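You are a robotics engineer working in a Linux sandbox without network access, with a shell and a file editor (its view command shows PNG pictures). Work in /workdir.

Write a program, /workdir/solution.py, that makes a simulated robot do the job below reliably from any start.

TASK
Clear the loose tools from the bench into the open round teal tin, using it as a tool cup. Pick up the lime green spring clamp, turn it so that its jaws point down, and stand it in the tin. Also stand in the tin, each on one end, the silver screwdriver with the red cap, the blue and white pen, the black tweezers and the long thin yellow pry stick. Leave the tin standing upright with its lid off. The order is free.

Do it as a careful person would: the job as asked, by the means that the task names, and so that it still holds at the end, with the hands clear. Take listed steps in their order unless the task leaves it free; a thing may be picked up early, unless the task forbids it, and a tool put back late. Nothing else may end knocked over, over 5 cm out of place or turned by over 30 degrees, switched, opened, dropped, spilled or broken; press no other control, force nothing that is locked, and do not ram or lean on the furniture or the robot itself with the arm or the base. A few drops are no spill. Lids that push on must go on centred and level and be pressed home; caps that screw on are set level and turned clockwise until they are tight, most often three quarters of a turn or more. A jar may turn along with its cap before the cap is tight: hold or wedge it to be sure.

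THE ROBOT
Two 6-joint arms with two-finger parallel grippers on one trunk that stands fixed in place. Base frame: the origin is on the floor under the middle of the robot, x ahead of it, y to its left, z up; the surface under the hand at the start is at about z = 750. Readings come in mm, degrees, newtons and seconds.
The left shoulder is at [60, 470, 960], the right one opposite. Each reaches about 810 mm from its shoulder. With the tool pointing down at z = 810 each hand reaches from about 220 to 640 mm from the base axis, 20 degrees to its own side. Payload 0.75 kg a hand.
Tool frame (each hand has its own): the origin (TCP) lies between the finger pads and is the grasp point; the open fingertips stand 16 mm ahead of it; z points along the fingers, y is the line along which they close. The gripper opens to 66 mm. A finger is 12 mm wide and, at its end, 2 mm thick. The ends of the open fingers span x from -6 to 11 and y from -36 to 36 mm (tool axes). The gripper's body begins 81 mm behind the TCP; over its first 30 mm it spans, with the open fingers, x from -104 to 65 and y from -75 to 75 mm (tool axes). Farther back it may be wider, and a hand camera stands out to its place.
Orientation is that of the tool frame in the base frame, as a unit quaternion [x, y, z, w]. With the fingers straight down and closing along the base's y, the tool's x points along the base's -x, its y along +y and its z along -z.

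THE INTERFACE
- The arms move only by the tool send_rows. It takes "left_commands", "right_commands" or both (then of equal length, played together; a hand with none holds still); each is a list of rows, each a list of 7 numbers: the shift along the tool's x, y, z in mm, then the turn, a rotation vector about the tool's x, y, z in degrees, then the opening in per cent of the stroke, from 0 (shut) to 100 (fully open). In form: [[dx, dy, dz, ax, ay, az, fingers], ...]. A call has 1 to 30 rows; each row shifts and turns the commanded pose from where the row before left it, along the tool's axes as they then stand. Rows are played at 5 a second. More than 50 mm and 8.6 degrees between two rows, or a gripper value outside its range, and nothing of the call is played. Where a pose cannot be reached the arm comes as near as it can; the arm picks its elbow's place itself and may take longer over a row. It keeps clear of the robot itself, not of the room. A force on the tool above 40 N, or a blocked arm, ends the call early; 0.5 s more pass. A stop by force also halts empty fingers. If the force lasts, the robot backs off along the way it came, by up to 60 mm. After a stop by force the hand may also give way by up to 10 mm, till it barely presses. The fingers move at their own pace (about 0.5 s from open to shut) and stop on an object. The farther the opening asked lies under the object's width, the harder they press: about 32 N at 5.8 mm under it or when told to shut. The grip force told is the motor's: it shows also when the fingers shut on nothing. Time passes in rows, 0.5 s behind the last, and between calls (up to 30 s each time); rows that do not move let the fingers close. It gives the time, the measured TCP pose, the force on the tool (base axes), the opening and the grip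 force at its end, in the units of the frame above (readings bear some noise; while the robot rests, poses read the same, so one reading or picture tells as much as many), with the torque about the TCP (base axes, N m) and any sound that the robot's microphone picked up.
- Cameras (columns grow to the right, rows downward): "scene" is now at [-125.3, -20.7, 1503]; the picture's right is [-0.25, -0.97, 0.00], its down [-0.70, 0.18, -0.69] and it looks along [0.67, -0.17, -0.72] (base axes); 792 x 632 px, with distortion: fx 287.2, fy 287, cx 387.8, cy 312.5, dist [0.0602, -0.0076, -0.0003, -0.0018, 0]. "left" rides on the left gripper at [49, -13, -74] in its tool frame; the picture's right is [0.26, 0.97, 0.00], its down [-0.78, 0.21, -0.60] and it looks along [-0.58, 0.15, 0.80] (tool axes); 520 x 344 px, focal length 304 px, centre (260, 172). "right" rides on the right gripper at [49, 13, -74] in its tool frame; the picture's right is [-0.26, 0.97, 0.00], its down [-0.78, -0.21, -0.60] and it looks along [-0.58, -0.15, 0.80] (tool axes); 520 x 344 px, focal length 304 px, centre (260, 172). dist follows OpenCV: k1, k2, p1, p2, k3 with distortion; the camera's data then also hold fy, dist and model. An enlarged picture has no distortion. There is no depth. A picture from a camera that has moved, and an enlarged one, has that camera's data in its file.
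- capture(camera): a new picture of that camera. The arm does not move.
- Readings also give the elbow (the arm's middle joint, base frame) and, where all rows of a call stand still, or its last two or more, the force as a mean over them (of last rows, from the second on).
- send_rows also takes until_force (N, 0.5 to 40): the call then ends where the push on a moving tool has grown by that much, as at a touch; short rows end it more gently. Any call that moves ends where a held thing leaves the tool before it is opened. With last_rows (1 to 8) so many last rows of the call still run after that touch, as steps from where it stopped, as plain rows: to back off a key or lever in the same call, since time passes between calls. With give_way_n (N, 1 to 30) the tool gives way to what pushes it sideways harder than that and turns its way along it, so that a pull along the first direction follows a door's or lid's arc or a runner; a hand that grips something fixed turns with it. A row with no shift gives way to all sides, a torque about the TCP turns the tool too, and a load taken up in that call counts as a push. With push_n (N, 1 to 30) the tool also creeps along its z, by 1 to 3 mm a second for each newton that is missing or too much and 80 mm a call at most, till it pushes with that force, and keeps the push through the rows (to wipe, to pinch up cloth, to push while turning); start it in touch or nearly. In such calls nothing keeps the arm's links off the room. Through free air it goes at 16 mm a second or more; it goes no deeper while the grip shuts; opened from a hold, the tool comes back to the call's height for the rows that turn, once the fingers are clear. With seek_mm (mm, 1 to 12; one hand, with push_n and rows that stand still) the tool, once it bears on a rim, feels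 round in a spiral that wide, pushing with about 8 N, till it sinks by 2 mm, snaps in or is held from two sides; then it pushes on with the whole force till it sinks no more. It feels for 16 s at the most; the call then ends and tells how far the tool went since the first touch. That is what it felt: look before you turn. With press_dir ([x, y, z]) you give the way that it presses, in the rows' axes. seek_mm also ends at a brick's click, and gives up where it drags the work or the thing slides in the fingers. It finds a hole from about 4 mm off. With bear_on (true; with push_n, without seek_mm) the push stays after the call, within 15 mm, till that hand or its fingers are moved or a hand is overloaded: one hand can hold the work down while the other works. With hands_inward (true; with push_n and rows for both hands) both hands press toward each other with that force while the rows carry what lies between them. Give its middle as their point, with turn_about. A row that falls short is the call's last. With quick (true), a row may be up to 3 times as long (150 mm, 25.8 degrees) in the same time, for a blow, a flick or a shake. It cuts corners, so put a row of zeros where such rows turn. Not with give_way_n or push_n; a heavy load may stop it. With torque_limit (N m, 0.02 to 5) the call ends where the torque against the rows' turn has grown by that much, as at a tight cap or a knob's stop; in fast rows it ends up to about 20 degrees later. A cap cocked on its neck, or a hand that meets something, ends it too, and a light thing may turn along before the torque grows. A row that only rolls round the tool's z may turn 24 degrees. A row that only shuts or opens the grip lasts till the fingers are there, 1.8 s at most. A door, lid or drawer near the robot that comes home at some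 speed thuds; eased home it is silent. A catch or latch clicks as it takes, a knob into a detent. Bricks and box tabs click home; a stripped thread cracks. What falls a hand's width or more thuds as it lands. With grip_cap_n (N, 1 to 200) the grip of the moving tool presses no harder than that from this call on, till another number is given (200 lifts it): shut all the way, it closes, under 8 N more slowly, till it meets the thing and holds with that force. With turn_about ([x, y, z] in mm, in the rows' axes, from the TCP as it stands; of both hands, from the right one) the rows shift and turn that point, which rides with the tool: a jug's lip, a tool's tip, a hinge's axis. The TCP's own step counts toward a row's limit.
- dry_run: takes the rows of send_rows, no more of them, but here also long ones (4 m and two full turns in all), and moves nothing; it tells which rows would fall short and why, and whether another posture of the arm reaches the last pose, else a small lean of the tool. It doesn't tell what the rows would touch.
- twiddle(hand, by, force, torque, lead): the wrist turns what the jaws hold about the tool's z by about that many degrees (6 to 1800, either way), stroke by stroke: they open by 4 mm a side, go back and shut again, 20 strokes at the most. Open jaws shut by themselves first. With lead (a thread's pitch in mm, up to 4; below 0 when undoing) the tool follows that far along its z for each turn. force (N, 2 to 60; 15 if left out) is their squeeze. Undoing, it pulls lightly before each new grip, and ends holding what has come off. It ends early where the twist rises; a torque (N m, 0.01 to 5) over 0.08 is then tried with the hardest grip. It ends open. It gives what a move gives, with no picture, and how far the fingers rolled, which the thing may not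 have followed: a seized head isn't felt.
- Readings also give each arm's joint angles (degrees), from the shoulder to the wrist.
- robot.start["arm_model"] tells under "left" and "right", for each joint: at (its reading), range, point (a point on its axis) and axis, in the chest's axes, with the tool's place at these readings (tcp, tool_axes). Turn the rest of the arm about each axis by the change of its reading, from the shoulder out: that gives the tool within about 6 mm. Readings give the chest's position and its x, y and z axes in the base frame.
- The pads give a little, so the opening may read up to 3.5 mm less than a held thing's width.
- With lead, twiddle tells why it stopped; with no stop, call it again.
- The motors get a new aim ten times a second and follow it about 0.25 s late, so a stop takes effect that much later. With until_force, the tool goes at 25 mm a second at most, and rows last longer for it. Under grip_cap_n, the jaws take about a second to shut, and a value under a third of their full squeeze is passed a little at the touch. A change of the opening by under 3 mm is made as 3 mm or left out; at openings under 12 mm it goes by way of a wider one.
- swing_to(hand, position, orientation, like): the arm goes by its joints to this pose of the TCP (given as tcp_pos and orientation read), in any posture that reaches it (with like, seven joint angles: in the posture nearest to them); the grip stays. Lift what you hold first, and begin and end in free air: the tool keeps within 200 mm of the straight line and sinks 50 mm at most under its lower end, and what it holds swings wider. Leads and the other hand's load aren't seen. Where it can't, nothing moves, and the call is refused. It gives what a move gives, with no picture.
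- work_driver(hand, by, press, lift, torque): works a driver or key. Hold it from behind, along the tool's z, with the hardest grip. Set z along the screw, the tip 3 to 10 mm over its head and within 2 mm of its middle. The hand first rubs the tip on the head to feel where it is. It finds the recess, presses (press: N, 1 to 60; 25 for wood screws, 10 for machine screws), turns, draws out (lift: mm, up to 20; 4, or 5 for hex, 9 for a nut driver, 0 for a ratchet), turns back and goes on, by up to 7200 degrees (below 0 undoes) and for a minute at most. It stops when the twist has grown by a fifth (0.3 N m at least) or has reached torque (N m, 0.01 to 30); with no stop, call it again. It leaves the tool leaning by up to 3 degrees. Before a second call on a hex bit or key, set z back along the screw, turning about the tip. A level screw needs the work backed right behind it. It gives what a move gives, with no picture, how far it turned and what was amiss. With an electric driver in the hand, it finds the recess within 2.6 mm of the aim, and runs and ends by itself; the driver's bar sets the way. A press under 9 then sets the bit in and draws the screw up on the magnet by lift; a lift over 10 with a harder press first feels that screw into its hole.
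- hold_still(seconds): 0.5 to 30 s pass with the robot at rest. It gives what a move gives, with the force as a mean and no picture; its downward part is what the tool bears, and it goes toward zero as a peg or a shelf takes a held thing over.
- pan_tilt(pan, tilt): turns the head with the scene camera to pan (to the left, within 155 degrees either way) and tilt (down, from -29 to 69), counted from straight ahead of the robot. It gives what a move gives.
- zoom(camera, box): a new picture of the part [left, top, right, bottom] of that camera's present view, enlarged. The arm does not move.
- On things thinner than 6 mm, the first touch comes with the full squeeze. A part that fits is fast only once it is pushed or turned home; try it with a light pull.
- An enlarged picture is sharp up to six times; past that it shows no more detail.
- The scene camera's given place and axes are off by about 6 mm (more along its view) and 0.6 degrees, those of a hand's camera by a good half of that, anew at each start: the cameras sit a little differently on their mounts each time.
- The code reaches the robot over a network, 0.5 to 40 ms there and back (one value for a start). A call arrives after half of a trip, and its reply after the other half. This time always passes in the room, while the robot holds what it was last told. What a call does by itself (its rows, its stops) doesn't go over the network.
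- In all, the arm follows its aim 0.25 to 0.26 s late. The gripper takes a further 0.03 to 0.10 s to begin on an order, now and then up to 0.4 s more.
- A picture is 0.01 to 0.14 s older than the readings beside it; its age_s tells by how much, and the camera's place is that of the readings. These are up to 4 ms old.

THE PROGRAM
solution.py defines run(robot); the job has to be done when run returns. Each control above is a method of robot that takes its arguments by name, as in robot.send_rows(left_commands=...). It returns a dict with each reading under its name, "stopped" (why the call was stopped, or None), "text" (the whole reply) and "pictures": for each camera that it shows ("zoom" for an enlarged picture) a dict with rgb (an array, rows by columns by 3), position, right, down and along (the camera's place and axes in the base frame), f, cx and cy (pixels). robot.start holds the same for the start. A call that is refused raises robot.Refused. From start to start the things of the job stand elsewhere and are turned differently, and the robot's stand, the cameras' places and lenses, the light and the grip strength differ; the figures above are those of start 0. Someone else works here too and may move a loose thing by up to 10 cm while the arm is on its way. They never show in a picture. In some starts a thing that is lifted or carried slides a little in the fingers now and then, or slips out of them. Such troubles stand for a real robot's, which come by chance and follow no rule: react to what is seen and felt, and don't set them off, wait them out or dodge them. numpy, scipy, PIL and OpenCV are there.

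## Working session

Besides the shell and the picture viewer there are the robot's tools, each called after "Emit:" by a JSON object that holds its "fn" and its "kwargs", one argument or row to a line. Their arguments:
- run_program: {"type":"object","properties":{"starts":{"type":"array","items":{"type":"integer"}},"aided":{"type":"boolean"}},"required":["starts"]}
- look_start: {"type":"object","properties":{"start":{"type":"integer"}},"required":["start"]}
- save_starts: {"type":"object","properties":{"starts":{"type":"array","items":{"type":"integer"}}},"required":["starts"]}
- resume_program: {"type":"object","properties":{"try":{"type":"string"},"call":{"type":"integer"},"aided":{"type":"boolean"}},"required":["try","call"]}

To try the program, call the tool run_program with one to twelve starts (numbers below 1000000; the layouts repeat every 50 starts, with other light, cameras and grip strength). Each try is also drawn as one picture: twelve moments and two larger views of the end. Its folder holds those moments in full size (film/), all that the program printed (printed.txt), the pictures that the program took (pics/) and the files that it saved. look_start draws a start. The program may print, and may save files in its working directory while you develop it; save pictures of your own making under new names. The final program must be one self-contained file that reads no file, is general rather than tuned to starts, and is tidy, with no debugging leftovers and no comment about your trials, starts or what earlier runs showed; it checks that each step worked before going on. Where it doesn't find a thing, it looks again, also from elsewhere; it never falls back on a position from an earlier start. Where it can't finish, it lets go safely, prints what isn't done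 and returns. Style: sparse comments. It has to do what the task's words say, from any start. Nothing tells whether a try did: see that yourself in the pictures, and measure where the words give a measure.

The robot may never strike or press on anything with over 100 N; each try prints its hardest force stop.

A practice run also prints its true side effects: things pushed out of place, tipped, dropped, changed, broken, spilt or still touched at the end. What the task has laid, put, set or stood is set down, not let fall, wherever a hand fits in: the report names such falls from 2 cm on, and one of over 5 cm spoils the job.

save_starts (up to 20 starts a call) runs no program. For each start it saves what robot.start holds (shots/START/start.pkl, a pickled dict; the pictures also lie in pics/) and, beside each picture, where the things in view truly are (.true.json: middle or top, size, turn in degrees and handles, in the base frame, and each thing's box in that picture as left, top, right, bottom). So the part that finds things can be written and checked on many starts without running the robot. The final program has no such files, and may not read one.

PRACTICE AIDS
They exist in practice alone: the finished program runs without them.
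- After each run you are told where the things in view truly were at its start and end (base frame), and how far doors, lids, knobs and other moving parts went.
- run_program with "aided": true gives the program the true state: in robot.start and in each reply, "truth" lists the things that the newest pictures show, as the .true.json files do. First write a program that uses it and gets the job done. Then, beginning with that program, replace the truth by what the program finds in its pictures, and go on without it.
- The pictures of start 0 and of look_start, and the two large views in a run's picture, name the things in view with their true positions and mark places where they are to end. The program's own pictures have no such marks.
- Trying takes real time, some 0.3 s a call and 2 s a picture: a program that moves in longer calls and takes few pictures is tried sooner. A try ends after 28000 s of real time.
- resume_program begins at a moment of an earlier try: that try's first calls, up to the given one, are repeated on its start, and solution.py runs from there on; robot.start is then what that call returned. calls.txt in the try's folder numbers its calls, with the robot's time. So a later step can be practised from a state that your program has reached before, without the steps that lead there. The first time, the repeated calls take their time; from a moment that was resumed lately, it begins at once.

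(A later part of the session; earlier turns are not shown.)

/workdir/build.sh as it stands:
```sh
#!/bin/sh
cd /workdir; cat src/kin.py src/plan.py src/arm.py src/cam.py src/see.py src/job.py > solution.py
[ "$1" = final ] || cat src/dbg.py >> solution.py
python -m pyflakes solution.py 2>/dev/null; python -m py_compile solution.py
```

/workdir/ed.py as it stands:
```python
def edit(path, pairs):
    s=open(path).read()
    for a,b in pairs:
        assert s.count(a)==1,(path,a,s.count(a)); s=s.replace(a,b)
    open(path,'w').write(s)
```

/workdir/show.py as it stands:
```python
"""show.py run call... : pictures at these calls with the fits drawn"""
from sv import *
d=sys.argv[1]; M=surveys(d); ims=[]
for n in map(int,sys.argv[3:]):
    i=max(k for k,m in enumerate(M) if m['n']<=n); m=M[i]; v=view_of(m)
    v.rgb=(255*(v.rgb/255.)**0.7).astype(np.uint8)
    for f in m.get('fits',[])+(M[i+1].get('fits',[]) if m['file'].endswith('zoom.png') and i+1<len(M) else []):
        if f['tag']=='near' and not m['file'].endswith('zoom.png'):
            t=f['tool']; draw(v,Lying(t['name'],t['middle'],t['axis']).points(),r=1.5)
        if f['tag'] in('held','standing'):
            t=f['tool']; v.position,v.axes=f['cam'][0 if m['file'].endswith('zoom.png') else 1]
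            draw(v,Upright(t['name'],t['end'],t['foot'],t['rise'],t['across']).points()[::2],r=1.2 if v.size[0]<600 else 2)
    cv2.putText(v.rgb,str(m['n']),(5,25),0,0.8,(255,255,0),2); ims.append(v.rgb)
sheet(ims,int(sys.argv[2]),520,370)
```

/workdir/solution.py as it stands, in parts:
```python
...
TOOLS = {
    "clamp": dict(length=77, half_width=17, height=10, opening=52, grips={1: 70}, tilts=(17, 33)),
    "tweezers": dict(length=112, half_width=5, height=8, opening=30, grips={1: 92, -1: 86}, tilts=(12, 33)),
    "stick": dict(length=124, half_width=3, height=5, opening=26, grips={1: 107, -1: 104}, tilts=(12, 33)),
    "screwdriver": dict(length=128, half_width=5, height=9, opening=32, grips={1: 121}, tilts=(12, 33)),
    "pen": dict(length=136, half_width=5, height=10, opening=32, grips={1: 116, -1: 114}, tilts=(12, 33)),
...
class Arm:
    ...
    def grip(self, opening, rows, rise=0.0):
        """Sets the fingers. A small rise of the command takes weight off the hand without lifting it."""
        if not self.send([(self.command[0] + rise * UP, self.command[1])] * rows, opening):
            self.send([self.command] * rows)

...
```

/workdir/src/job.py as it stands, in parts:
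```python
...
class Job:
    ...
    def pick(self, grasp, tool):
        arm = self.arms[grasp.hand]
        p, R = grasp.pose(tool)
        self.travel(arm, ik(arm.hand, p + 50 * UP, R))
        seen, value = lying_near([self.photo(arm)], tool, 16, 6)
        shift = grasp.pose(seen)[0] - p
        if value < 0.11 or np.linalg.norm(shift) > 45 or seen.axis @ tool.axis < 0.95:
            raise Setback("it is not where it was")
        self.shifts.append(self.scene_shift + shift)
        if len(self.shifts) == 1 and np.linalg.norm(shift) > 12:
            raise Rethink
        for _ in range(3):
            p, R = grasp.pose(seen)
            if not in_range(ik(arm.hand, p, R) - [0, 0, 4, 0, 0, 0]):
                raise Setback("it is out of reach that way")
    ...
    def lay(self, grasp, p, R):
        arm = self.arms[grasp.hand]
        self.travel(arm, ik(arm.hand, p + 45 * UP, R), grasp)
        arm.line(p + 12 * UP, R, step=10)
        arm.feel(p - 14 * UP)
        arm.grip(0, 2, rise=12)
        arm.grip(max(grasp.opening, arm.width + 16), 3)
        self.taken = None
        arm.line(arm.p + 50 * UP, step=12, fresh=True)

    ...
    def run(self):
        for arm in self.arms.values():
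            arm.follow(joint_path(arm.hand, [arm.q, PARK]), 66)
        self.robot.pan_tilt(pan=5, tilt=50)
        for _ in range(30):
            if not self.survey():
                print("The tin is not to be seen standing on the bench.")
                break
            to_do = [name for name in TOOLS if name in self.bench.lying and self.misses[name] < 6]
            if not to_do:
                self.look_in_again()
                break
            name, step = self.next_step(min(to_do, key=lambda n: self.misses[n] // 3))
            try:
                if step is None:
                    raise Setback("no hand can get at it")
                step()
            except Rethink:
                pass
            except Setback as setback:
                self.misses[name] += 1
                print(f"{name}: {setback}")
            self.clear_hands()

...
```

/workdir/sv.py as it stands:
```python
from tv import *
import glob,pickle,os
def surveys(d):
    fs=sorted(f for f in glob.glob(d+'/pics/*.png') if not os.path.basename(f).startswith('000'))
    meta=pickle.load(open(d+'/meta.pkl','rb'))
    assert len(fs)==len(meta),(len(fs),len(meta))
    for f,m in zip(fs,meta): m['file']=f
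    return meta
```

View /workdir/v/a.png

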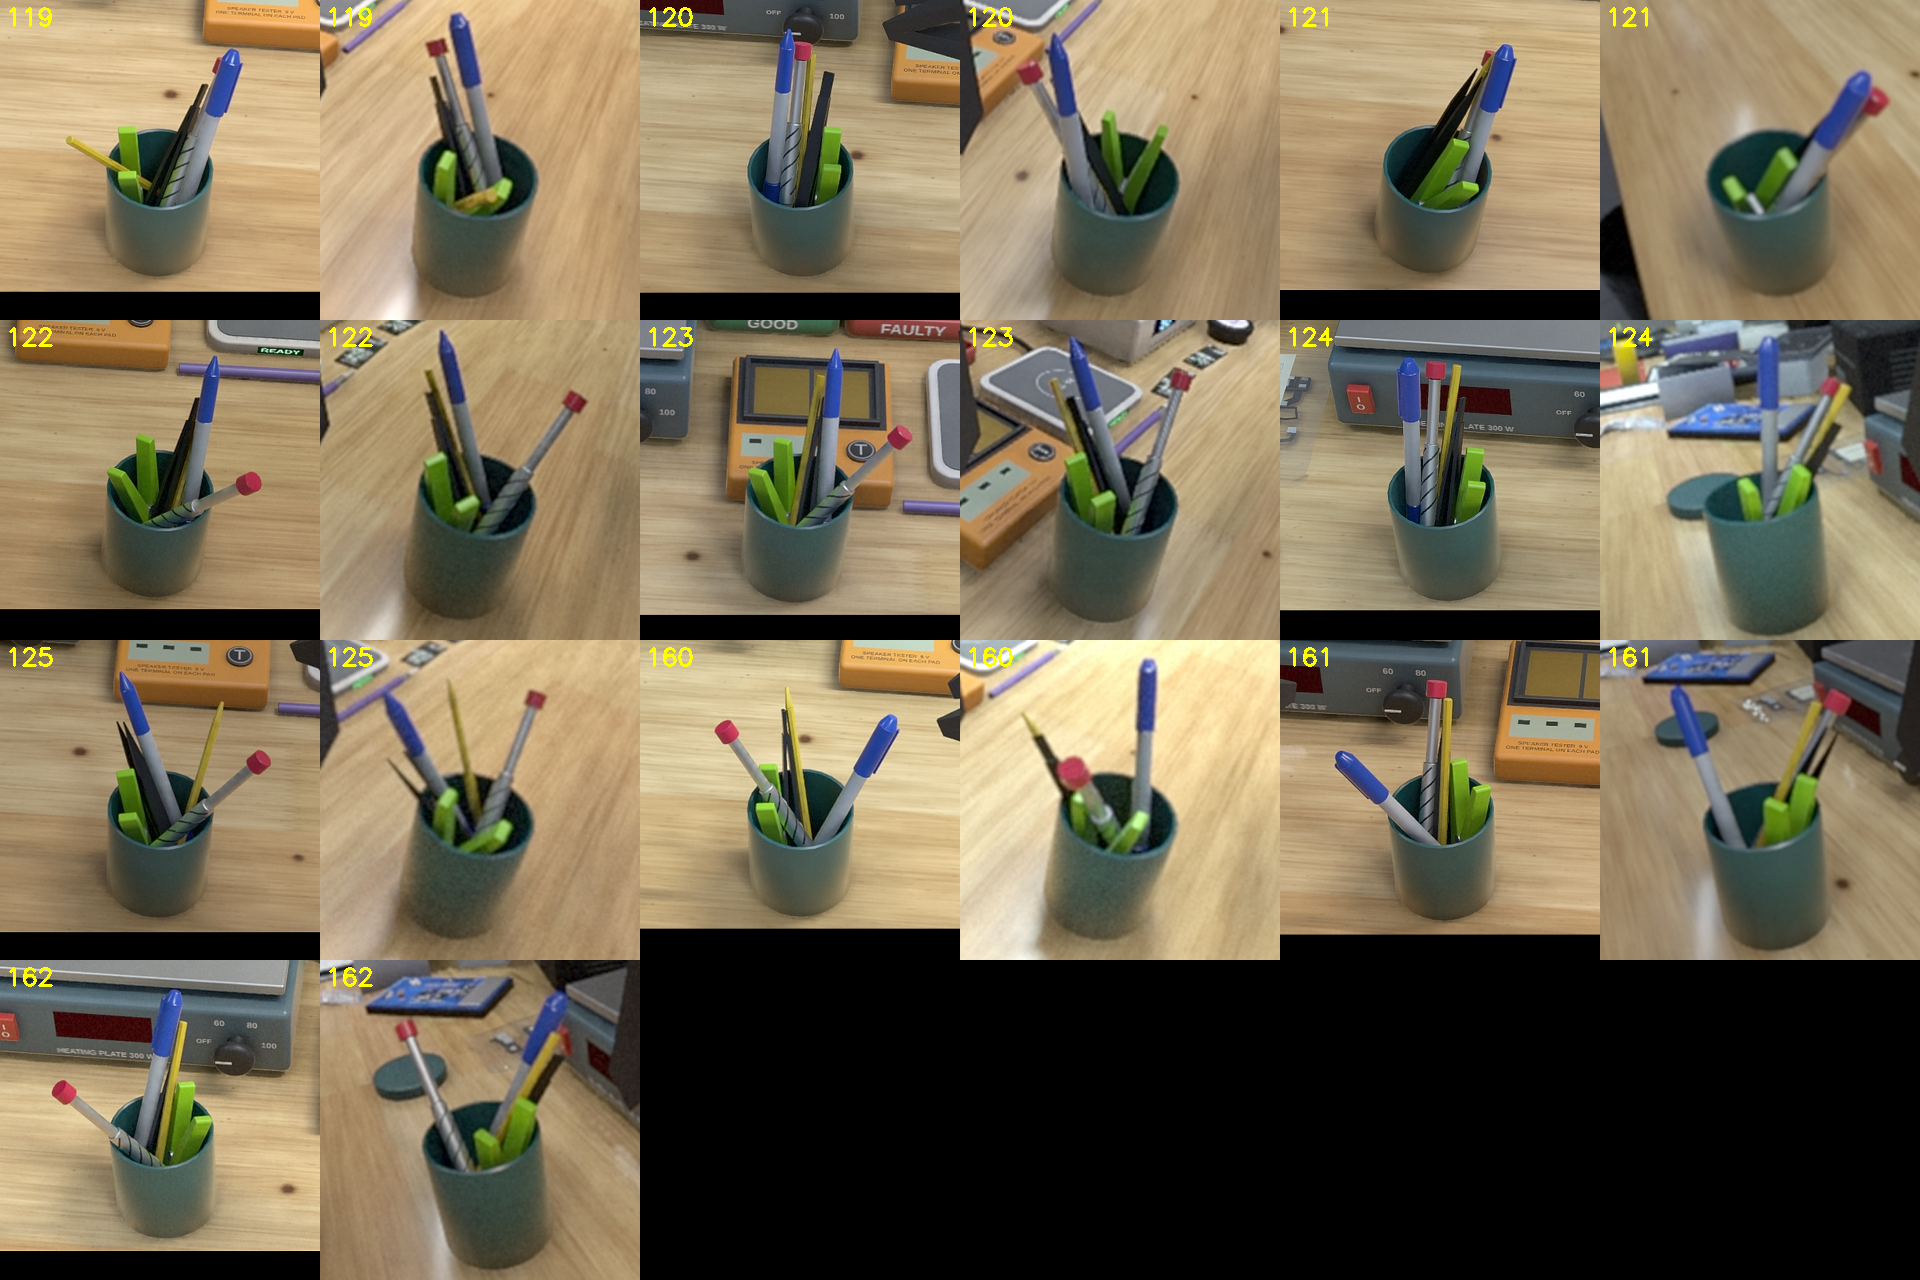

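```bash
cd /workdir && python ev.py runs/036_start121; grep -v "TEXT\|    in " runs/036_start121/log.txt | cut -c1-150 | awk '$1<=70 || $1>=380'; python show.py runs/036_start121 3 8 15 22
```

```text
036_start121 relay claR <6:tight right 139.37 5.49 5.49> <8:near 0.10> <<8:it is not where it was>> <8:tight right 5.49 5.49 136.68> relay claR <12:tight right 162.35 3.00 3.00> <15:near 0.07> <<15:it is not where it was>> relay claR <19:tight right 164.53 3.00 3.00> <22:near 0.07> <<22:it is not where it was>> relay scrR relay scrR <<65:STOP (right hand): the force on the tool passed its limit>> tweL z1 stiL z2 scrR z9 penR z-2 relay claR <361:tight right 143.08 -3.00 -3.00> <<363:it is out of reach that way>> <363:tight right 3.00 3.00 136.68> relay claL <367:tight left 92.62 -3.00 -3.00> relay claL claL z6 <534:sti -0.05> <534:scr 0.04> <559:sti 0.00> <559:scr 0.04> <563:sti -0.05> <563:scr 0.04> t=730
  6 SURVEY t=8 tin 0.91, tin 0.23, lid 0.39, lid 0.97, cla 0.81, twe 0.40, sti -0.01, scr 0.79, pen 0.85, cla -1.00, twe 0.83, sti 0.82, scr 0.04, pen
  6 RELAY to [360.0 -220.0] 105.00
  6 PICK clamp right [1.0 69.0 0.0 -16.0 0.0 6.6] aside 13 fix [0.0 0.0]
  6   tight route right 139.37 5.49 5.49
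  8   near 0.10 [7.2 21.6] -3.45
  8 SETBACK it is not where it was
  8   tight route right 5.49 5.49 136.68
 12 SURVEY t=24 tin 0.90, tin 0.21, lid 0.37, lid 0.97, cla 0.81, twe 0.40, sti -0.01, scr 0.80, pen 0.85, cla -1.00, twe 0.83, sti 0.82, scr 0.04, pe
 12 RELAY to [360.0 -220.0] 105.00
 12 PICK clamp right [1.0 69.0 0.0 -12.0 0.0 8.4] aside 13 fix [0.0 0.0]
 12   tight route right 162.35 3.00 3.00
 15   near 0.07 [7.8 21.6] -3.12
 15 SETBACK it is not where it was
 19 SURVEY t=42 tin 0.91, tin 0.24, lid 0.37, lid 0.98, cla 0.81, twe 0.40, sti -0.01, scr 0.80, pen 0.85, cla -1.00, twe 0.83, sti 0.82, scr 0.04, pe
 19 RELAY to [360.0 -220.0] 105.00
 19 PICK clamp right [1.0 69.0 0.0 -12.0 0.0 10.5] aside 13 fix [0.0 0.0]
 19   tight route right 164.53 3.00 3.00
 22   near 0.07 [10.0 21.7] -6.71
 22 SETBACK it is not where it was
 26 SURVEY t=62 tin 0.91, tin 0.24, lid 0.39, lid 0.98, cla 0.81, twe 0.40, sti -0.01, scr 0.80, pen 0.85, cla -1.00, twe 0.83, sti 0.82, scr 0.04, pe
 26 RELAY to [340.0 -245.0] 105.00
 26 PICK screwdriver right [-1.0 25.6 -12.0 0.0 -28.0 5.4] aside 0 fix [0.0 0.0]
 28   near 0.28 [-8.4 15.5] -1.25
 32 SURVEY t=85 tin 0.91, tin 0.24, lid 0.39, lid 0.98, cla 0.81, twe 0.25, sti -0.01, scr 0.80, pen 0.85, cla -1.00, twe 0.83, sti 0.81, scr 0.11, pe
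 32 RELAY to [340.0 -220.0] 105.00
 32 PICK screwdriver right [-1.0 25.6 -12.0 0.0 -28.0 5.4] aside 0 fix [-6.9 13.6]
 34   near 0.49 [2.7 3.0] 0.30
 37   near 0.70 [1.2 -2.1] 0.08
 46   felt True [0.8 -3.0 -17.3] astray [0.3 0.9] force [-1.6 0.0 8.7]
 52   felt True [0.2 0.8 0.0] astray [1.4 1.1] force [1.7 6.7 14.5]
 55   lifted 5.10 grip z 0.58
 55   lay [350.2 -257.9 767.4]
 63   felt True [1.0 -0.5 -7.2] astray [-1.9 0.3] force [-16.8 -9.1 19.5]
 65 STOP stopped in row 1 (right hand): the force on the tool passed its limit at 40 N (the readings are from after the stop); the commanded pose is n
386   felt True [1.0 -3.7 -15.1] astray [2.0 -1.8] force [-6.5 8.5 14.4]
400   felt True [-0.3 0.1 -0.1] astray [0.7 -1.9] force [-11.2 11.2 20.1]
403   lifted 5.10 grip z -1.63
403   lay [440.7 86.1 764.8]
418   felt True [4.5 -2.2 -11.7] astray [2.8 -1.4] force [7.3 -13.1 14.0]
425 SURVEY t=551 tin 0.72, tin 0.26, lid 0.39, lid 0.98, cla 0.74, twe 0.18, sti -0.00, scr -0.00, pen -1.00, cla 0.83, twe 0.10, sti -0.00, scr 0.04,
425 RELAY to [420.0 80.0] -135.00
425 PICK clamp left [-1.0 43.0 0.0 0.0 0.0 0.7] aside 0 fix [3.5 16.7]
427   near 0.80 [-0.4 -7.8] -2.49
430   near 0.74 [1.8 0.5] 0.22
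438   felt True [3.6 1.1 -14.0] astray [-0.1 -0.4] force [-17.8 18.6 10.5]
443   felt True [0.4 -0.4 0.0] astray [1.4 -1.7] force [-2.7 3.7 12.0]
446   lifted 21.40 grip z 1.90
446   lay [415.1 75.1 766.0]
455   felt True [-0.5 0.6 -10.0] astray [-1.6 -0.7] force [-11.1 8.9 11.0]
462 SURVEY t=594 tin 0.72, tin 0.24, lid 0.37, lid 0.98, cla 0.70, twe 0.18, sti 0.00, scr -0.00, pen -1.00, cla 0.83, twe 0.10, sti -0.00, scr 0.04, 
462 PICK clamp left [1.0 70.0 33.0 0.0 0.0 2.0] aside 0 fix [3.5 15.9]
464   near 0.78 [-2.5 -2.6] -1.52
467   near 0.68 [0.9 2.3] -0.12
470   near 0.63 [-0.3 -0.2] 0.42
482   felt True [0.9 -2.3 -17.7] astray [1.5 -1.2] force [17.1 -6.0 9.8]
488   felt True [0.3 0.4 -0.1] astray [2.0 -0.6] force [11.8 -1.3 13.9]
491   lifted 12.20 grip z 3.28
495   align 0.73 tin 0.70 [361.6 -63.8] [-3.0 -2.6 5.3] [0.5 2.7 3.1]
495   way [0.3 -3.0] lean 0@0 az -84
498   held 0.56 [-9.9 4.2 1.7] 2.9 deg tin 0.71
498   way [0.3 -3.0] lean 0@0 az -83
502   held 0.50 [2.0 1.4 -1.2] 0.5 deg tin 0.68
528   felt False [1.6 -2.3 -72.8] astray [1.8 -0.1] force [1.3 1.2 7.0]
528   DOWN [2.1 -3.0 5.9]
534   align 0.69 tin 0.69 [373.1 -68.0] [-3.7 -1.2 4.3] [1.4 5.7 5.9]
556 SURVEY t=709 tin 0.72, tin 0.24, lid 0.36, lid 0.98, cla -1.00, twe 0.18, sti -1.00, scr -0.00, pen -1.00, cla -1.00, twe 0.10, sti -1.00, scr 0.0
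559   align 0.68 tin 0.69 [373.1 -68.3] [-0.6 0.6 1.4] [-2.8 11.3 2.6]
563   align 0.66 tin 0.70 [373.0 -68.3] [-2.3 1.5 1.1] [-0.2 -0.8 5.9]
564 END t=730
```

View /workdir/v/a.png

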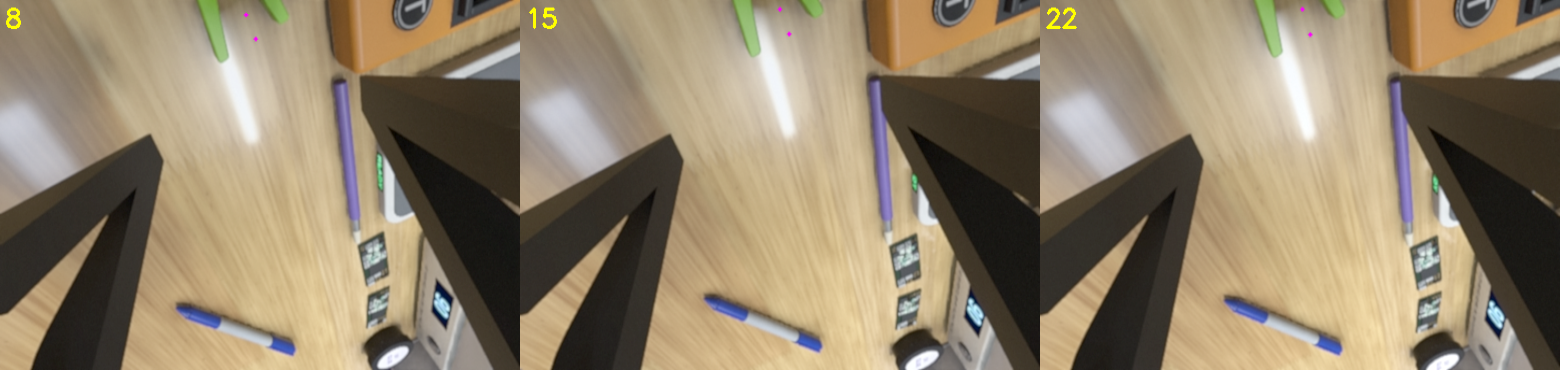

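```bash
cd /workdir && awk '$1>=55 && $1<=68' runs/036_start121/trace.txt | cut -c1-150; grep "align\|DOWN\|PICK" runs/036_start121/log.txt | cut -c1-90; awk '$1>=522 && $1<=533' runs/036_start121/trace.txt | cut -c1-150; grep -h " near " runs/0{29,31,34,35,36}*/log.txt | awk '{print $3}' | sort -n | head -20 | tr '\n' ' '
```

```text
 55 r line<pick      p [308.4 1.1 817.0] cmd-p [0.9 4.6 20.4] F [0.5 0.5 -8.6] w 5.1/0 g 27 q [ 67  46  66 -13  70 102]
 56 r travel<lay     p [351.4 -252.8 870.0] cmd-p [-3.7 -7.3 -63.2] F [0.4 0.5 5.1] w 5.1/0 g 26 q [ 30  10 117  16  51 -85]
 57 r travel<lay     p [351.5 -255.8 817.5] cmd-p [-3.8 -4.3 -10.7] F [2.9 1.6 5.4] w 5.1/0 g 26 q [ 30  16 120  19  42 -89]
 58 r line<lay       p [347.3 -257.1 777.0] cmd-p [-3.9 -5.1 -6.5] F [3.6 1.4 6.6] w 5.1/0 g 25 q [ 30  22 122  21  35 -92]
 59 r line<feel      p [346.8 -257.2 775.5] cmd-p [-3.5 -4.7 -6.9] F [2.6 0.4 6.5] w 5.1/0 g 26 q [ 30  22 122  21  35 -92]
 60 r feel<lay       p [346.5 -257.7 773.0] cmd-p [-1.7 -4.6 -6.4] F [-3.4 -1.3 7.6] w 5.1/0 g 26 q [ 30  23 122  21  35 -92]
 61 r feel<lay       p [346.4 -258.1 770.8] cmd-p [0.0 -4.3 -6.2] F [-9.7 -4.0 7.3] w 5.3/0 g 26 q [ 30  23 122  21  35 -93]
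 62 r feel<lay       p [347.2 -258.1 769.9] cmd-p [0.9 -4.2 -7.3] F [-12.8 -6.4 11.2] w 5.1/0 g 26 q [ 30  23 121  21  35 -93]
 63 r feel<lay       p [348.3 -257.6 769.8] cmd-p [1.2 -4.6 -9.2] F [-16.8 -9.1 19.5] w 5.1/0 g 26 q [ 30  24 121  21  35 -93]
 64 r grip<lay       p [346.0 -259.4 770.1] cmd-p [3.5 -2.8 2.5] F [-6.1 -3.9 -4.2] w 5.1/0 g 26 q [ 30  24 121  20  36 -92]
 65 r grip<lay       p [340.8 -260.0 771.5] cmd-p [8.7 -2.2 1.1] F [4.2 2.7 0.4] w 38.2/46 g 0 q [ 30  23 121  20  37 -91]
 66 r grip<lay       p [340.5 -260.5 771.6] cmd-p [0.3 0.5 -0.1] F [-5.2 -3.2 3.2] w 45.8/46 g 0 q [ 30  23 121  20  37 -91]
 67 r line<lay       p [339.3 -261.6 821.0] cmd-p [5.1 3.0 9.7] F [-1.5 -1.1 -10.5] w 46.0/46 g 0 q [ 30  16 120  16  46 -86]
 68 r travel<park    p [301.3 -486.3 1004.2] cmd-p [-2.7 -1.2 1.0] F [13.6 -0.2 1.7] w 66.0/66 g 0 q [ -4 -28 128   0  70   0]
  6 PICK clamp right [1.0 69.0 0.0 -16.0 0.0 6.6] aside 13 fix [0.0 0.0]
 12 PICK clamp right [1.0 69.0 0.0 -12.0 0.0 8.4] aside 13 fix [0.0 0.0]
 19 PICK clamp right [1.0 69.0 0.0 -12.0 0.0 10.5] aside 13 fix [0.0 0.0]
 26 PICK screwdriver right [-1.0 25.6 -12.0 0.0 -28.0 5.4] aside 0 fix [0.0 0.0]
 32 PICK screwdriver right [-1.0 25.6 -12.0 0.0 -28.0 5.4] aside 0 fix [-6.9 13.6]
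 71 PICK tweezers left [-1.0 86.0 12.0 0.0 0.0 1.3] aside 0 fix [-5.7 14.8]
 98   align 0.90 tin 0.87 [341.7 -63.4] [-2.1 -0.2 5.2] [-0.5 -2.0 1.1]
133   DOWN [-4.0 -1.9 1.1]
140   align 0.84 tin 0.84 [342.4 -63.3] [-3.6 -0.8 6.2] [0.8 4.5 5.5]
146 PICK stick left [-1.0 104.0 19.0 0.0 0.0 1.2] aside 0 fix [-1.6 14.7]
171   align 0.87 tin 0.85 [346.2 -63.4] [-3.6 -0.9 5.0] [1.0 5.4 5.0]
205   DOWN [-6.3 -1.1 2.5]
211   align 0.77 tin 0.81 [356.4 -65.0] [-3.8 -2.2 6.7] [1.0 4.3 4.9]
216 PICK screwdriver right [1.0 121.0 12.0 0.0 0.0 0.3] aside 0 fix [-0.2 14.7]
240   align 0.85 tin 0.81 [357.6 -65.1] [0.5 -0.3 -0.5] [-2.9 10.8 7.1]
274   DOWN [-9.0 -13.9 8.6]
281   align 0.79 tin 0.76 [357.7 -65.1] [0.7 -0.6 -1.2] [-2.5 9.2 6.8]
286 PICK pen right [1.0 116.0 12.0 0.0 -12.0 0.8] aside 0 fix [1.0 15.2]
312   align 0.81 tin 0.76 [359.0 -64.6] [0.3 0.2 0.4] [-2.8 10.4 6.4]
349   DOWN [-2.3 -15.2 -2.5]
355   align 0.74 tin 0.70 [359.1 -64.3] [0.8 -1.0 -1.3] [-2.6 9.7 6.9]
361 PICK clamp right [-1.0 8.0 -12.0 0.0 0.0 14.3] aside 13 fix [2.3 16.1]
367 PICK clamp left [-1.0 8.0 38.0 20.0 0.0 27.8] aside 13 fix [3.1 17.3]
425 PICK clamp left [-1.0 43.0 0.0 0.0 0.0 0.7] aside 0 fix [3.5 16.7]
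462 PICK clamp left [1.0 70.0 33.0 0.0 0.0 2.0] aside 0 fix [3.5 15.9]
495   align 0.73 tin 0.70 [361.6 -63.8] [-3.0 -2.6 5.3] [0.5 2.7 3.1]
528   DOWN [2.1 -3.0 5.9]
534   align 0.69 tin 0.69 [373.1 -68.0] [-3.7 -1.2 4.3] [1.4 5.7 5.9]
559   align 0.68 tin 0.69 [373.1 -68.3] [-0.6 0.6 1.4] [-2.8 11.3 2.6]
563   align 0.66 tin 0.70 [373.0 -68.3] [-2.3 1.5 1.1] [-0.2 -0.8 5.9]
522 l feel<lower_in  p [368.4 -77.6 853.5] cmd-p [1.8 -0.2 -12.3] F [-1.5 3.9 6.3] w 12.0/0 g 26 q [ 54  41  80  52  27 -73]
523 l feel<lower_in  p [369.0 -78.3 851.6] cmd-p [0.9 0.3 -13.4] F [-0.8 -0.1 6.3] w 12.0/0 g 26 q [ 54  41  80  54  26 -75]
524 l feel<lower_in  p [369.5 -78.1 848.5] cmd-p [-0.2 0.5 -13.3] F [-2.7 5.0 5.9] w 12.2/0 g 26 q [ 54  42  80  54  26 -75]
525 l feel<lower_in  p [369.4 -78.6 848.1] cmd-p [-1.0 1.1 -15.9] F [3.0 -2.7 6.3] w 12.2/0 g 26 q [ 54  42  80  55  26 -75]
526 l feel<lower_in  p [369.4 -77.3 845.7] cmd-p [-1.9 0.4 -16.5] F [3.8 -2.8 5.7] w 12.2/0 g 26 q [ 54  42  81  56  25 -77]
527 l feel<lower_in  p [369.3 -77.0 843.5] cmd-p [-2.9 0.1 -17.3] F [3.6 -1.6 6.9] w 12.2/0 g 26 q [ 54  42  81  57  25 -78]
528 l feel<lower_in  p [369.1 -77.2 840.3] cmd-p [-3.6 0.2 -17.1] F [1.3 1.2 7.0] w 12.2/0 g 26 q [ 54  42  81  57  25 -78]
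529 l grip<stand     p [369.0 -76.5 839.9] cmd-p [-3.5 -0.5 -6.7] F [4.9 -5.1 -0.1] w 12.2/0 g 26 q [ 54  42  81  56  25 -77]
530 l grip<stand     p [367.3 -76.3 838.9] cmd-p [-1.8 -0.7 -5.7] F [3.7 -3.0 0.2] w 40.2/40 g 0 q [ 54  42  81  56  25 -77]
531 l line<stand     p [363.7 -53.3 886.4] cmd-p [1.6 -0.7 13.6] F [9.3 -14.1 -7.1] w 40.2/40 g 0 q [ 53  34  86  52  28 -73]
532 l line<stand     p [360.1 -20.0 952.1] cmd-p [0.1 -0.2 8.9] F [9.7 -13.2 -4.2] w 40.2/40 g 0 q [ 51  23  91  45  33 -67]
-0.07 -0.00 0.01 0.02 0.02 0.03 0.03 0.03 0.05 0.05 0.06 0.06 0.07 0.07 0.09 0.10 0.11 0.12 0.13 0.16 
```

```bash
cd /workdir && grep " near " runs/0{25,28,29,31,34,35,36}*/log.txt | awk '$4<0.2 {print $1,$2,$4,$5,$6,$7}' | sed 's/runs.//; s/.log.txt//'
```

```text
025_start20: 28 0.17 [-1.4 1.6] -2.29
034_start112: 59 0.11 [24.3 -6.8] -0.38
034_start113: 52 -0.07 [8.3 24.1] 0.20
036_start121: 8 0.10 [7.2 21.6] -3.45
036_start121: 15 0.07 [7.8 21.6] -3.12
036_start121: 22 0.07 [10.0 21.7] -6.71
```

```bash
cd /workdir && PYTHONPATH=. python - <<'E'
from ed import edit
edit('src/job.py',[('if value < 0.11 or np.linalg.norm(shift) > 45','if value < 0.05 or np.linalg.norm(shift) > 45'),
('''            except Rethink:
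                pass
''','''            except Rethink:
                self.misses = dict.fromkeys(TOOLS, 0)
'''),
('arm.grip(max(grasp.opening, arm.width + 16), 3)','arm.grip(max(grasp.opening - 0.5 * abs(grasp.skew), arm.width + 16), 3)')])
E
./build.sh; awk 'length>135' solution.py | cut -c1-60 | head -20; awk '{print length}' src/{kin,plan,arm,cam,see,job}.py 2>/dev/null | sort -n | tail -12 | tr '\n' ' '
```

```text
    awkward = 5 * perch**2 + 0.003 * roll**2 + (0.006 if too
        arms = tail[:, None, None] + along[:, None] * axis[:
    far = np.c_[thought[:2] + RANDOM.normal(size=(count, 2))
    rim = np.clip((read("black", ring, TIN_BORE - gap - 0.5,
                best = {name: value for name, value in best.
            cost, grasp, spot = (np.inf, None, None) if fina
NAMES = dict(screwdriver='red capped screwdriver', pen='blue
                    if line not in STATE.setdefault('lines',
        log('  near', r[1], (r[0].middle - tool.middle)[:2],
    log('SURVEY t=%.0f' % STATE['t'], ', '.join(STATE.pop('a
        pickle.dump(dict(tin=b.tin, lid=b.lid, lying={n: (t.
spy(Job, 'pick', before=lambda j, g, t: log('PICK', t.name, 
    o = arm.p + arm.R @ point - end; log('  felt', bool(o[2]
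def a_align(r, view, tin): log('  align', r, 'tin', STATE['t
    log('    in', tool.name, r[1], r[0].foot - tin - [0, 0, 
    log('  held', r[1], r[0].foot - tool.foot, '%.1f deg' % 
    STATE['floor'] = r[0]; log('  way', (r[0] - bench.tin)[:
    log('  DOWN' if r else '  NOT IN', (arm.p + arm.R @ gras
    if arm.command is not STATE['c0']: log('RESYNC', arm.han
        TRACE.write('%3d %s %-14s p %s cmd-p %s F %s w %.1f/
128 128 129 130 131 131 136 136 137 139 140 142 
```

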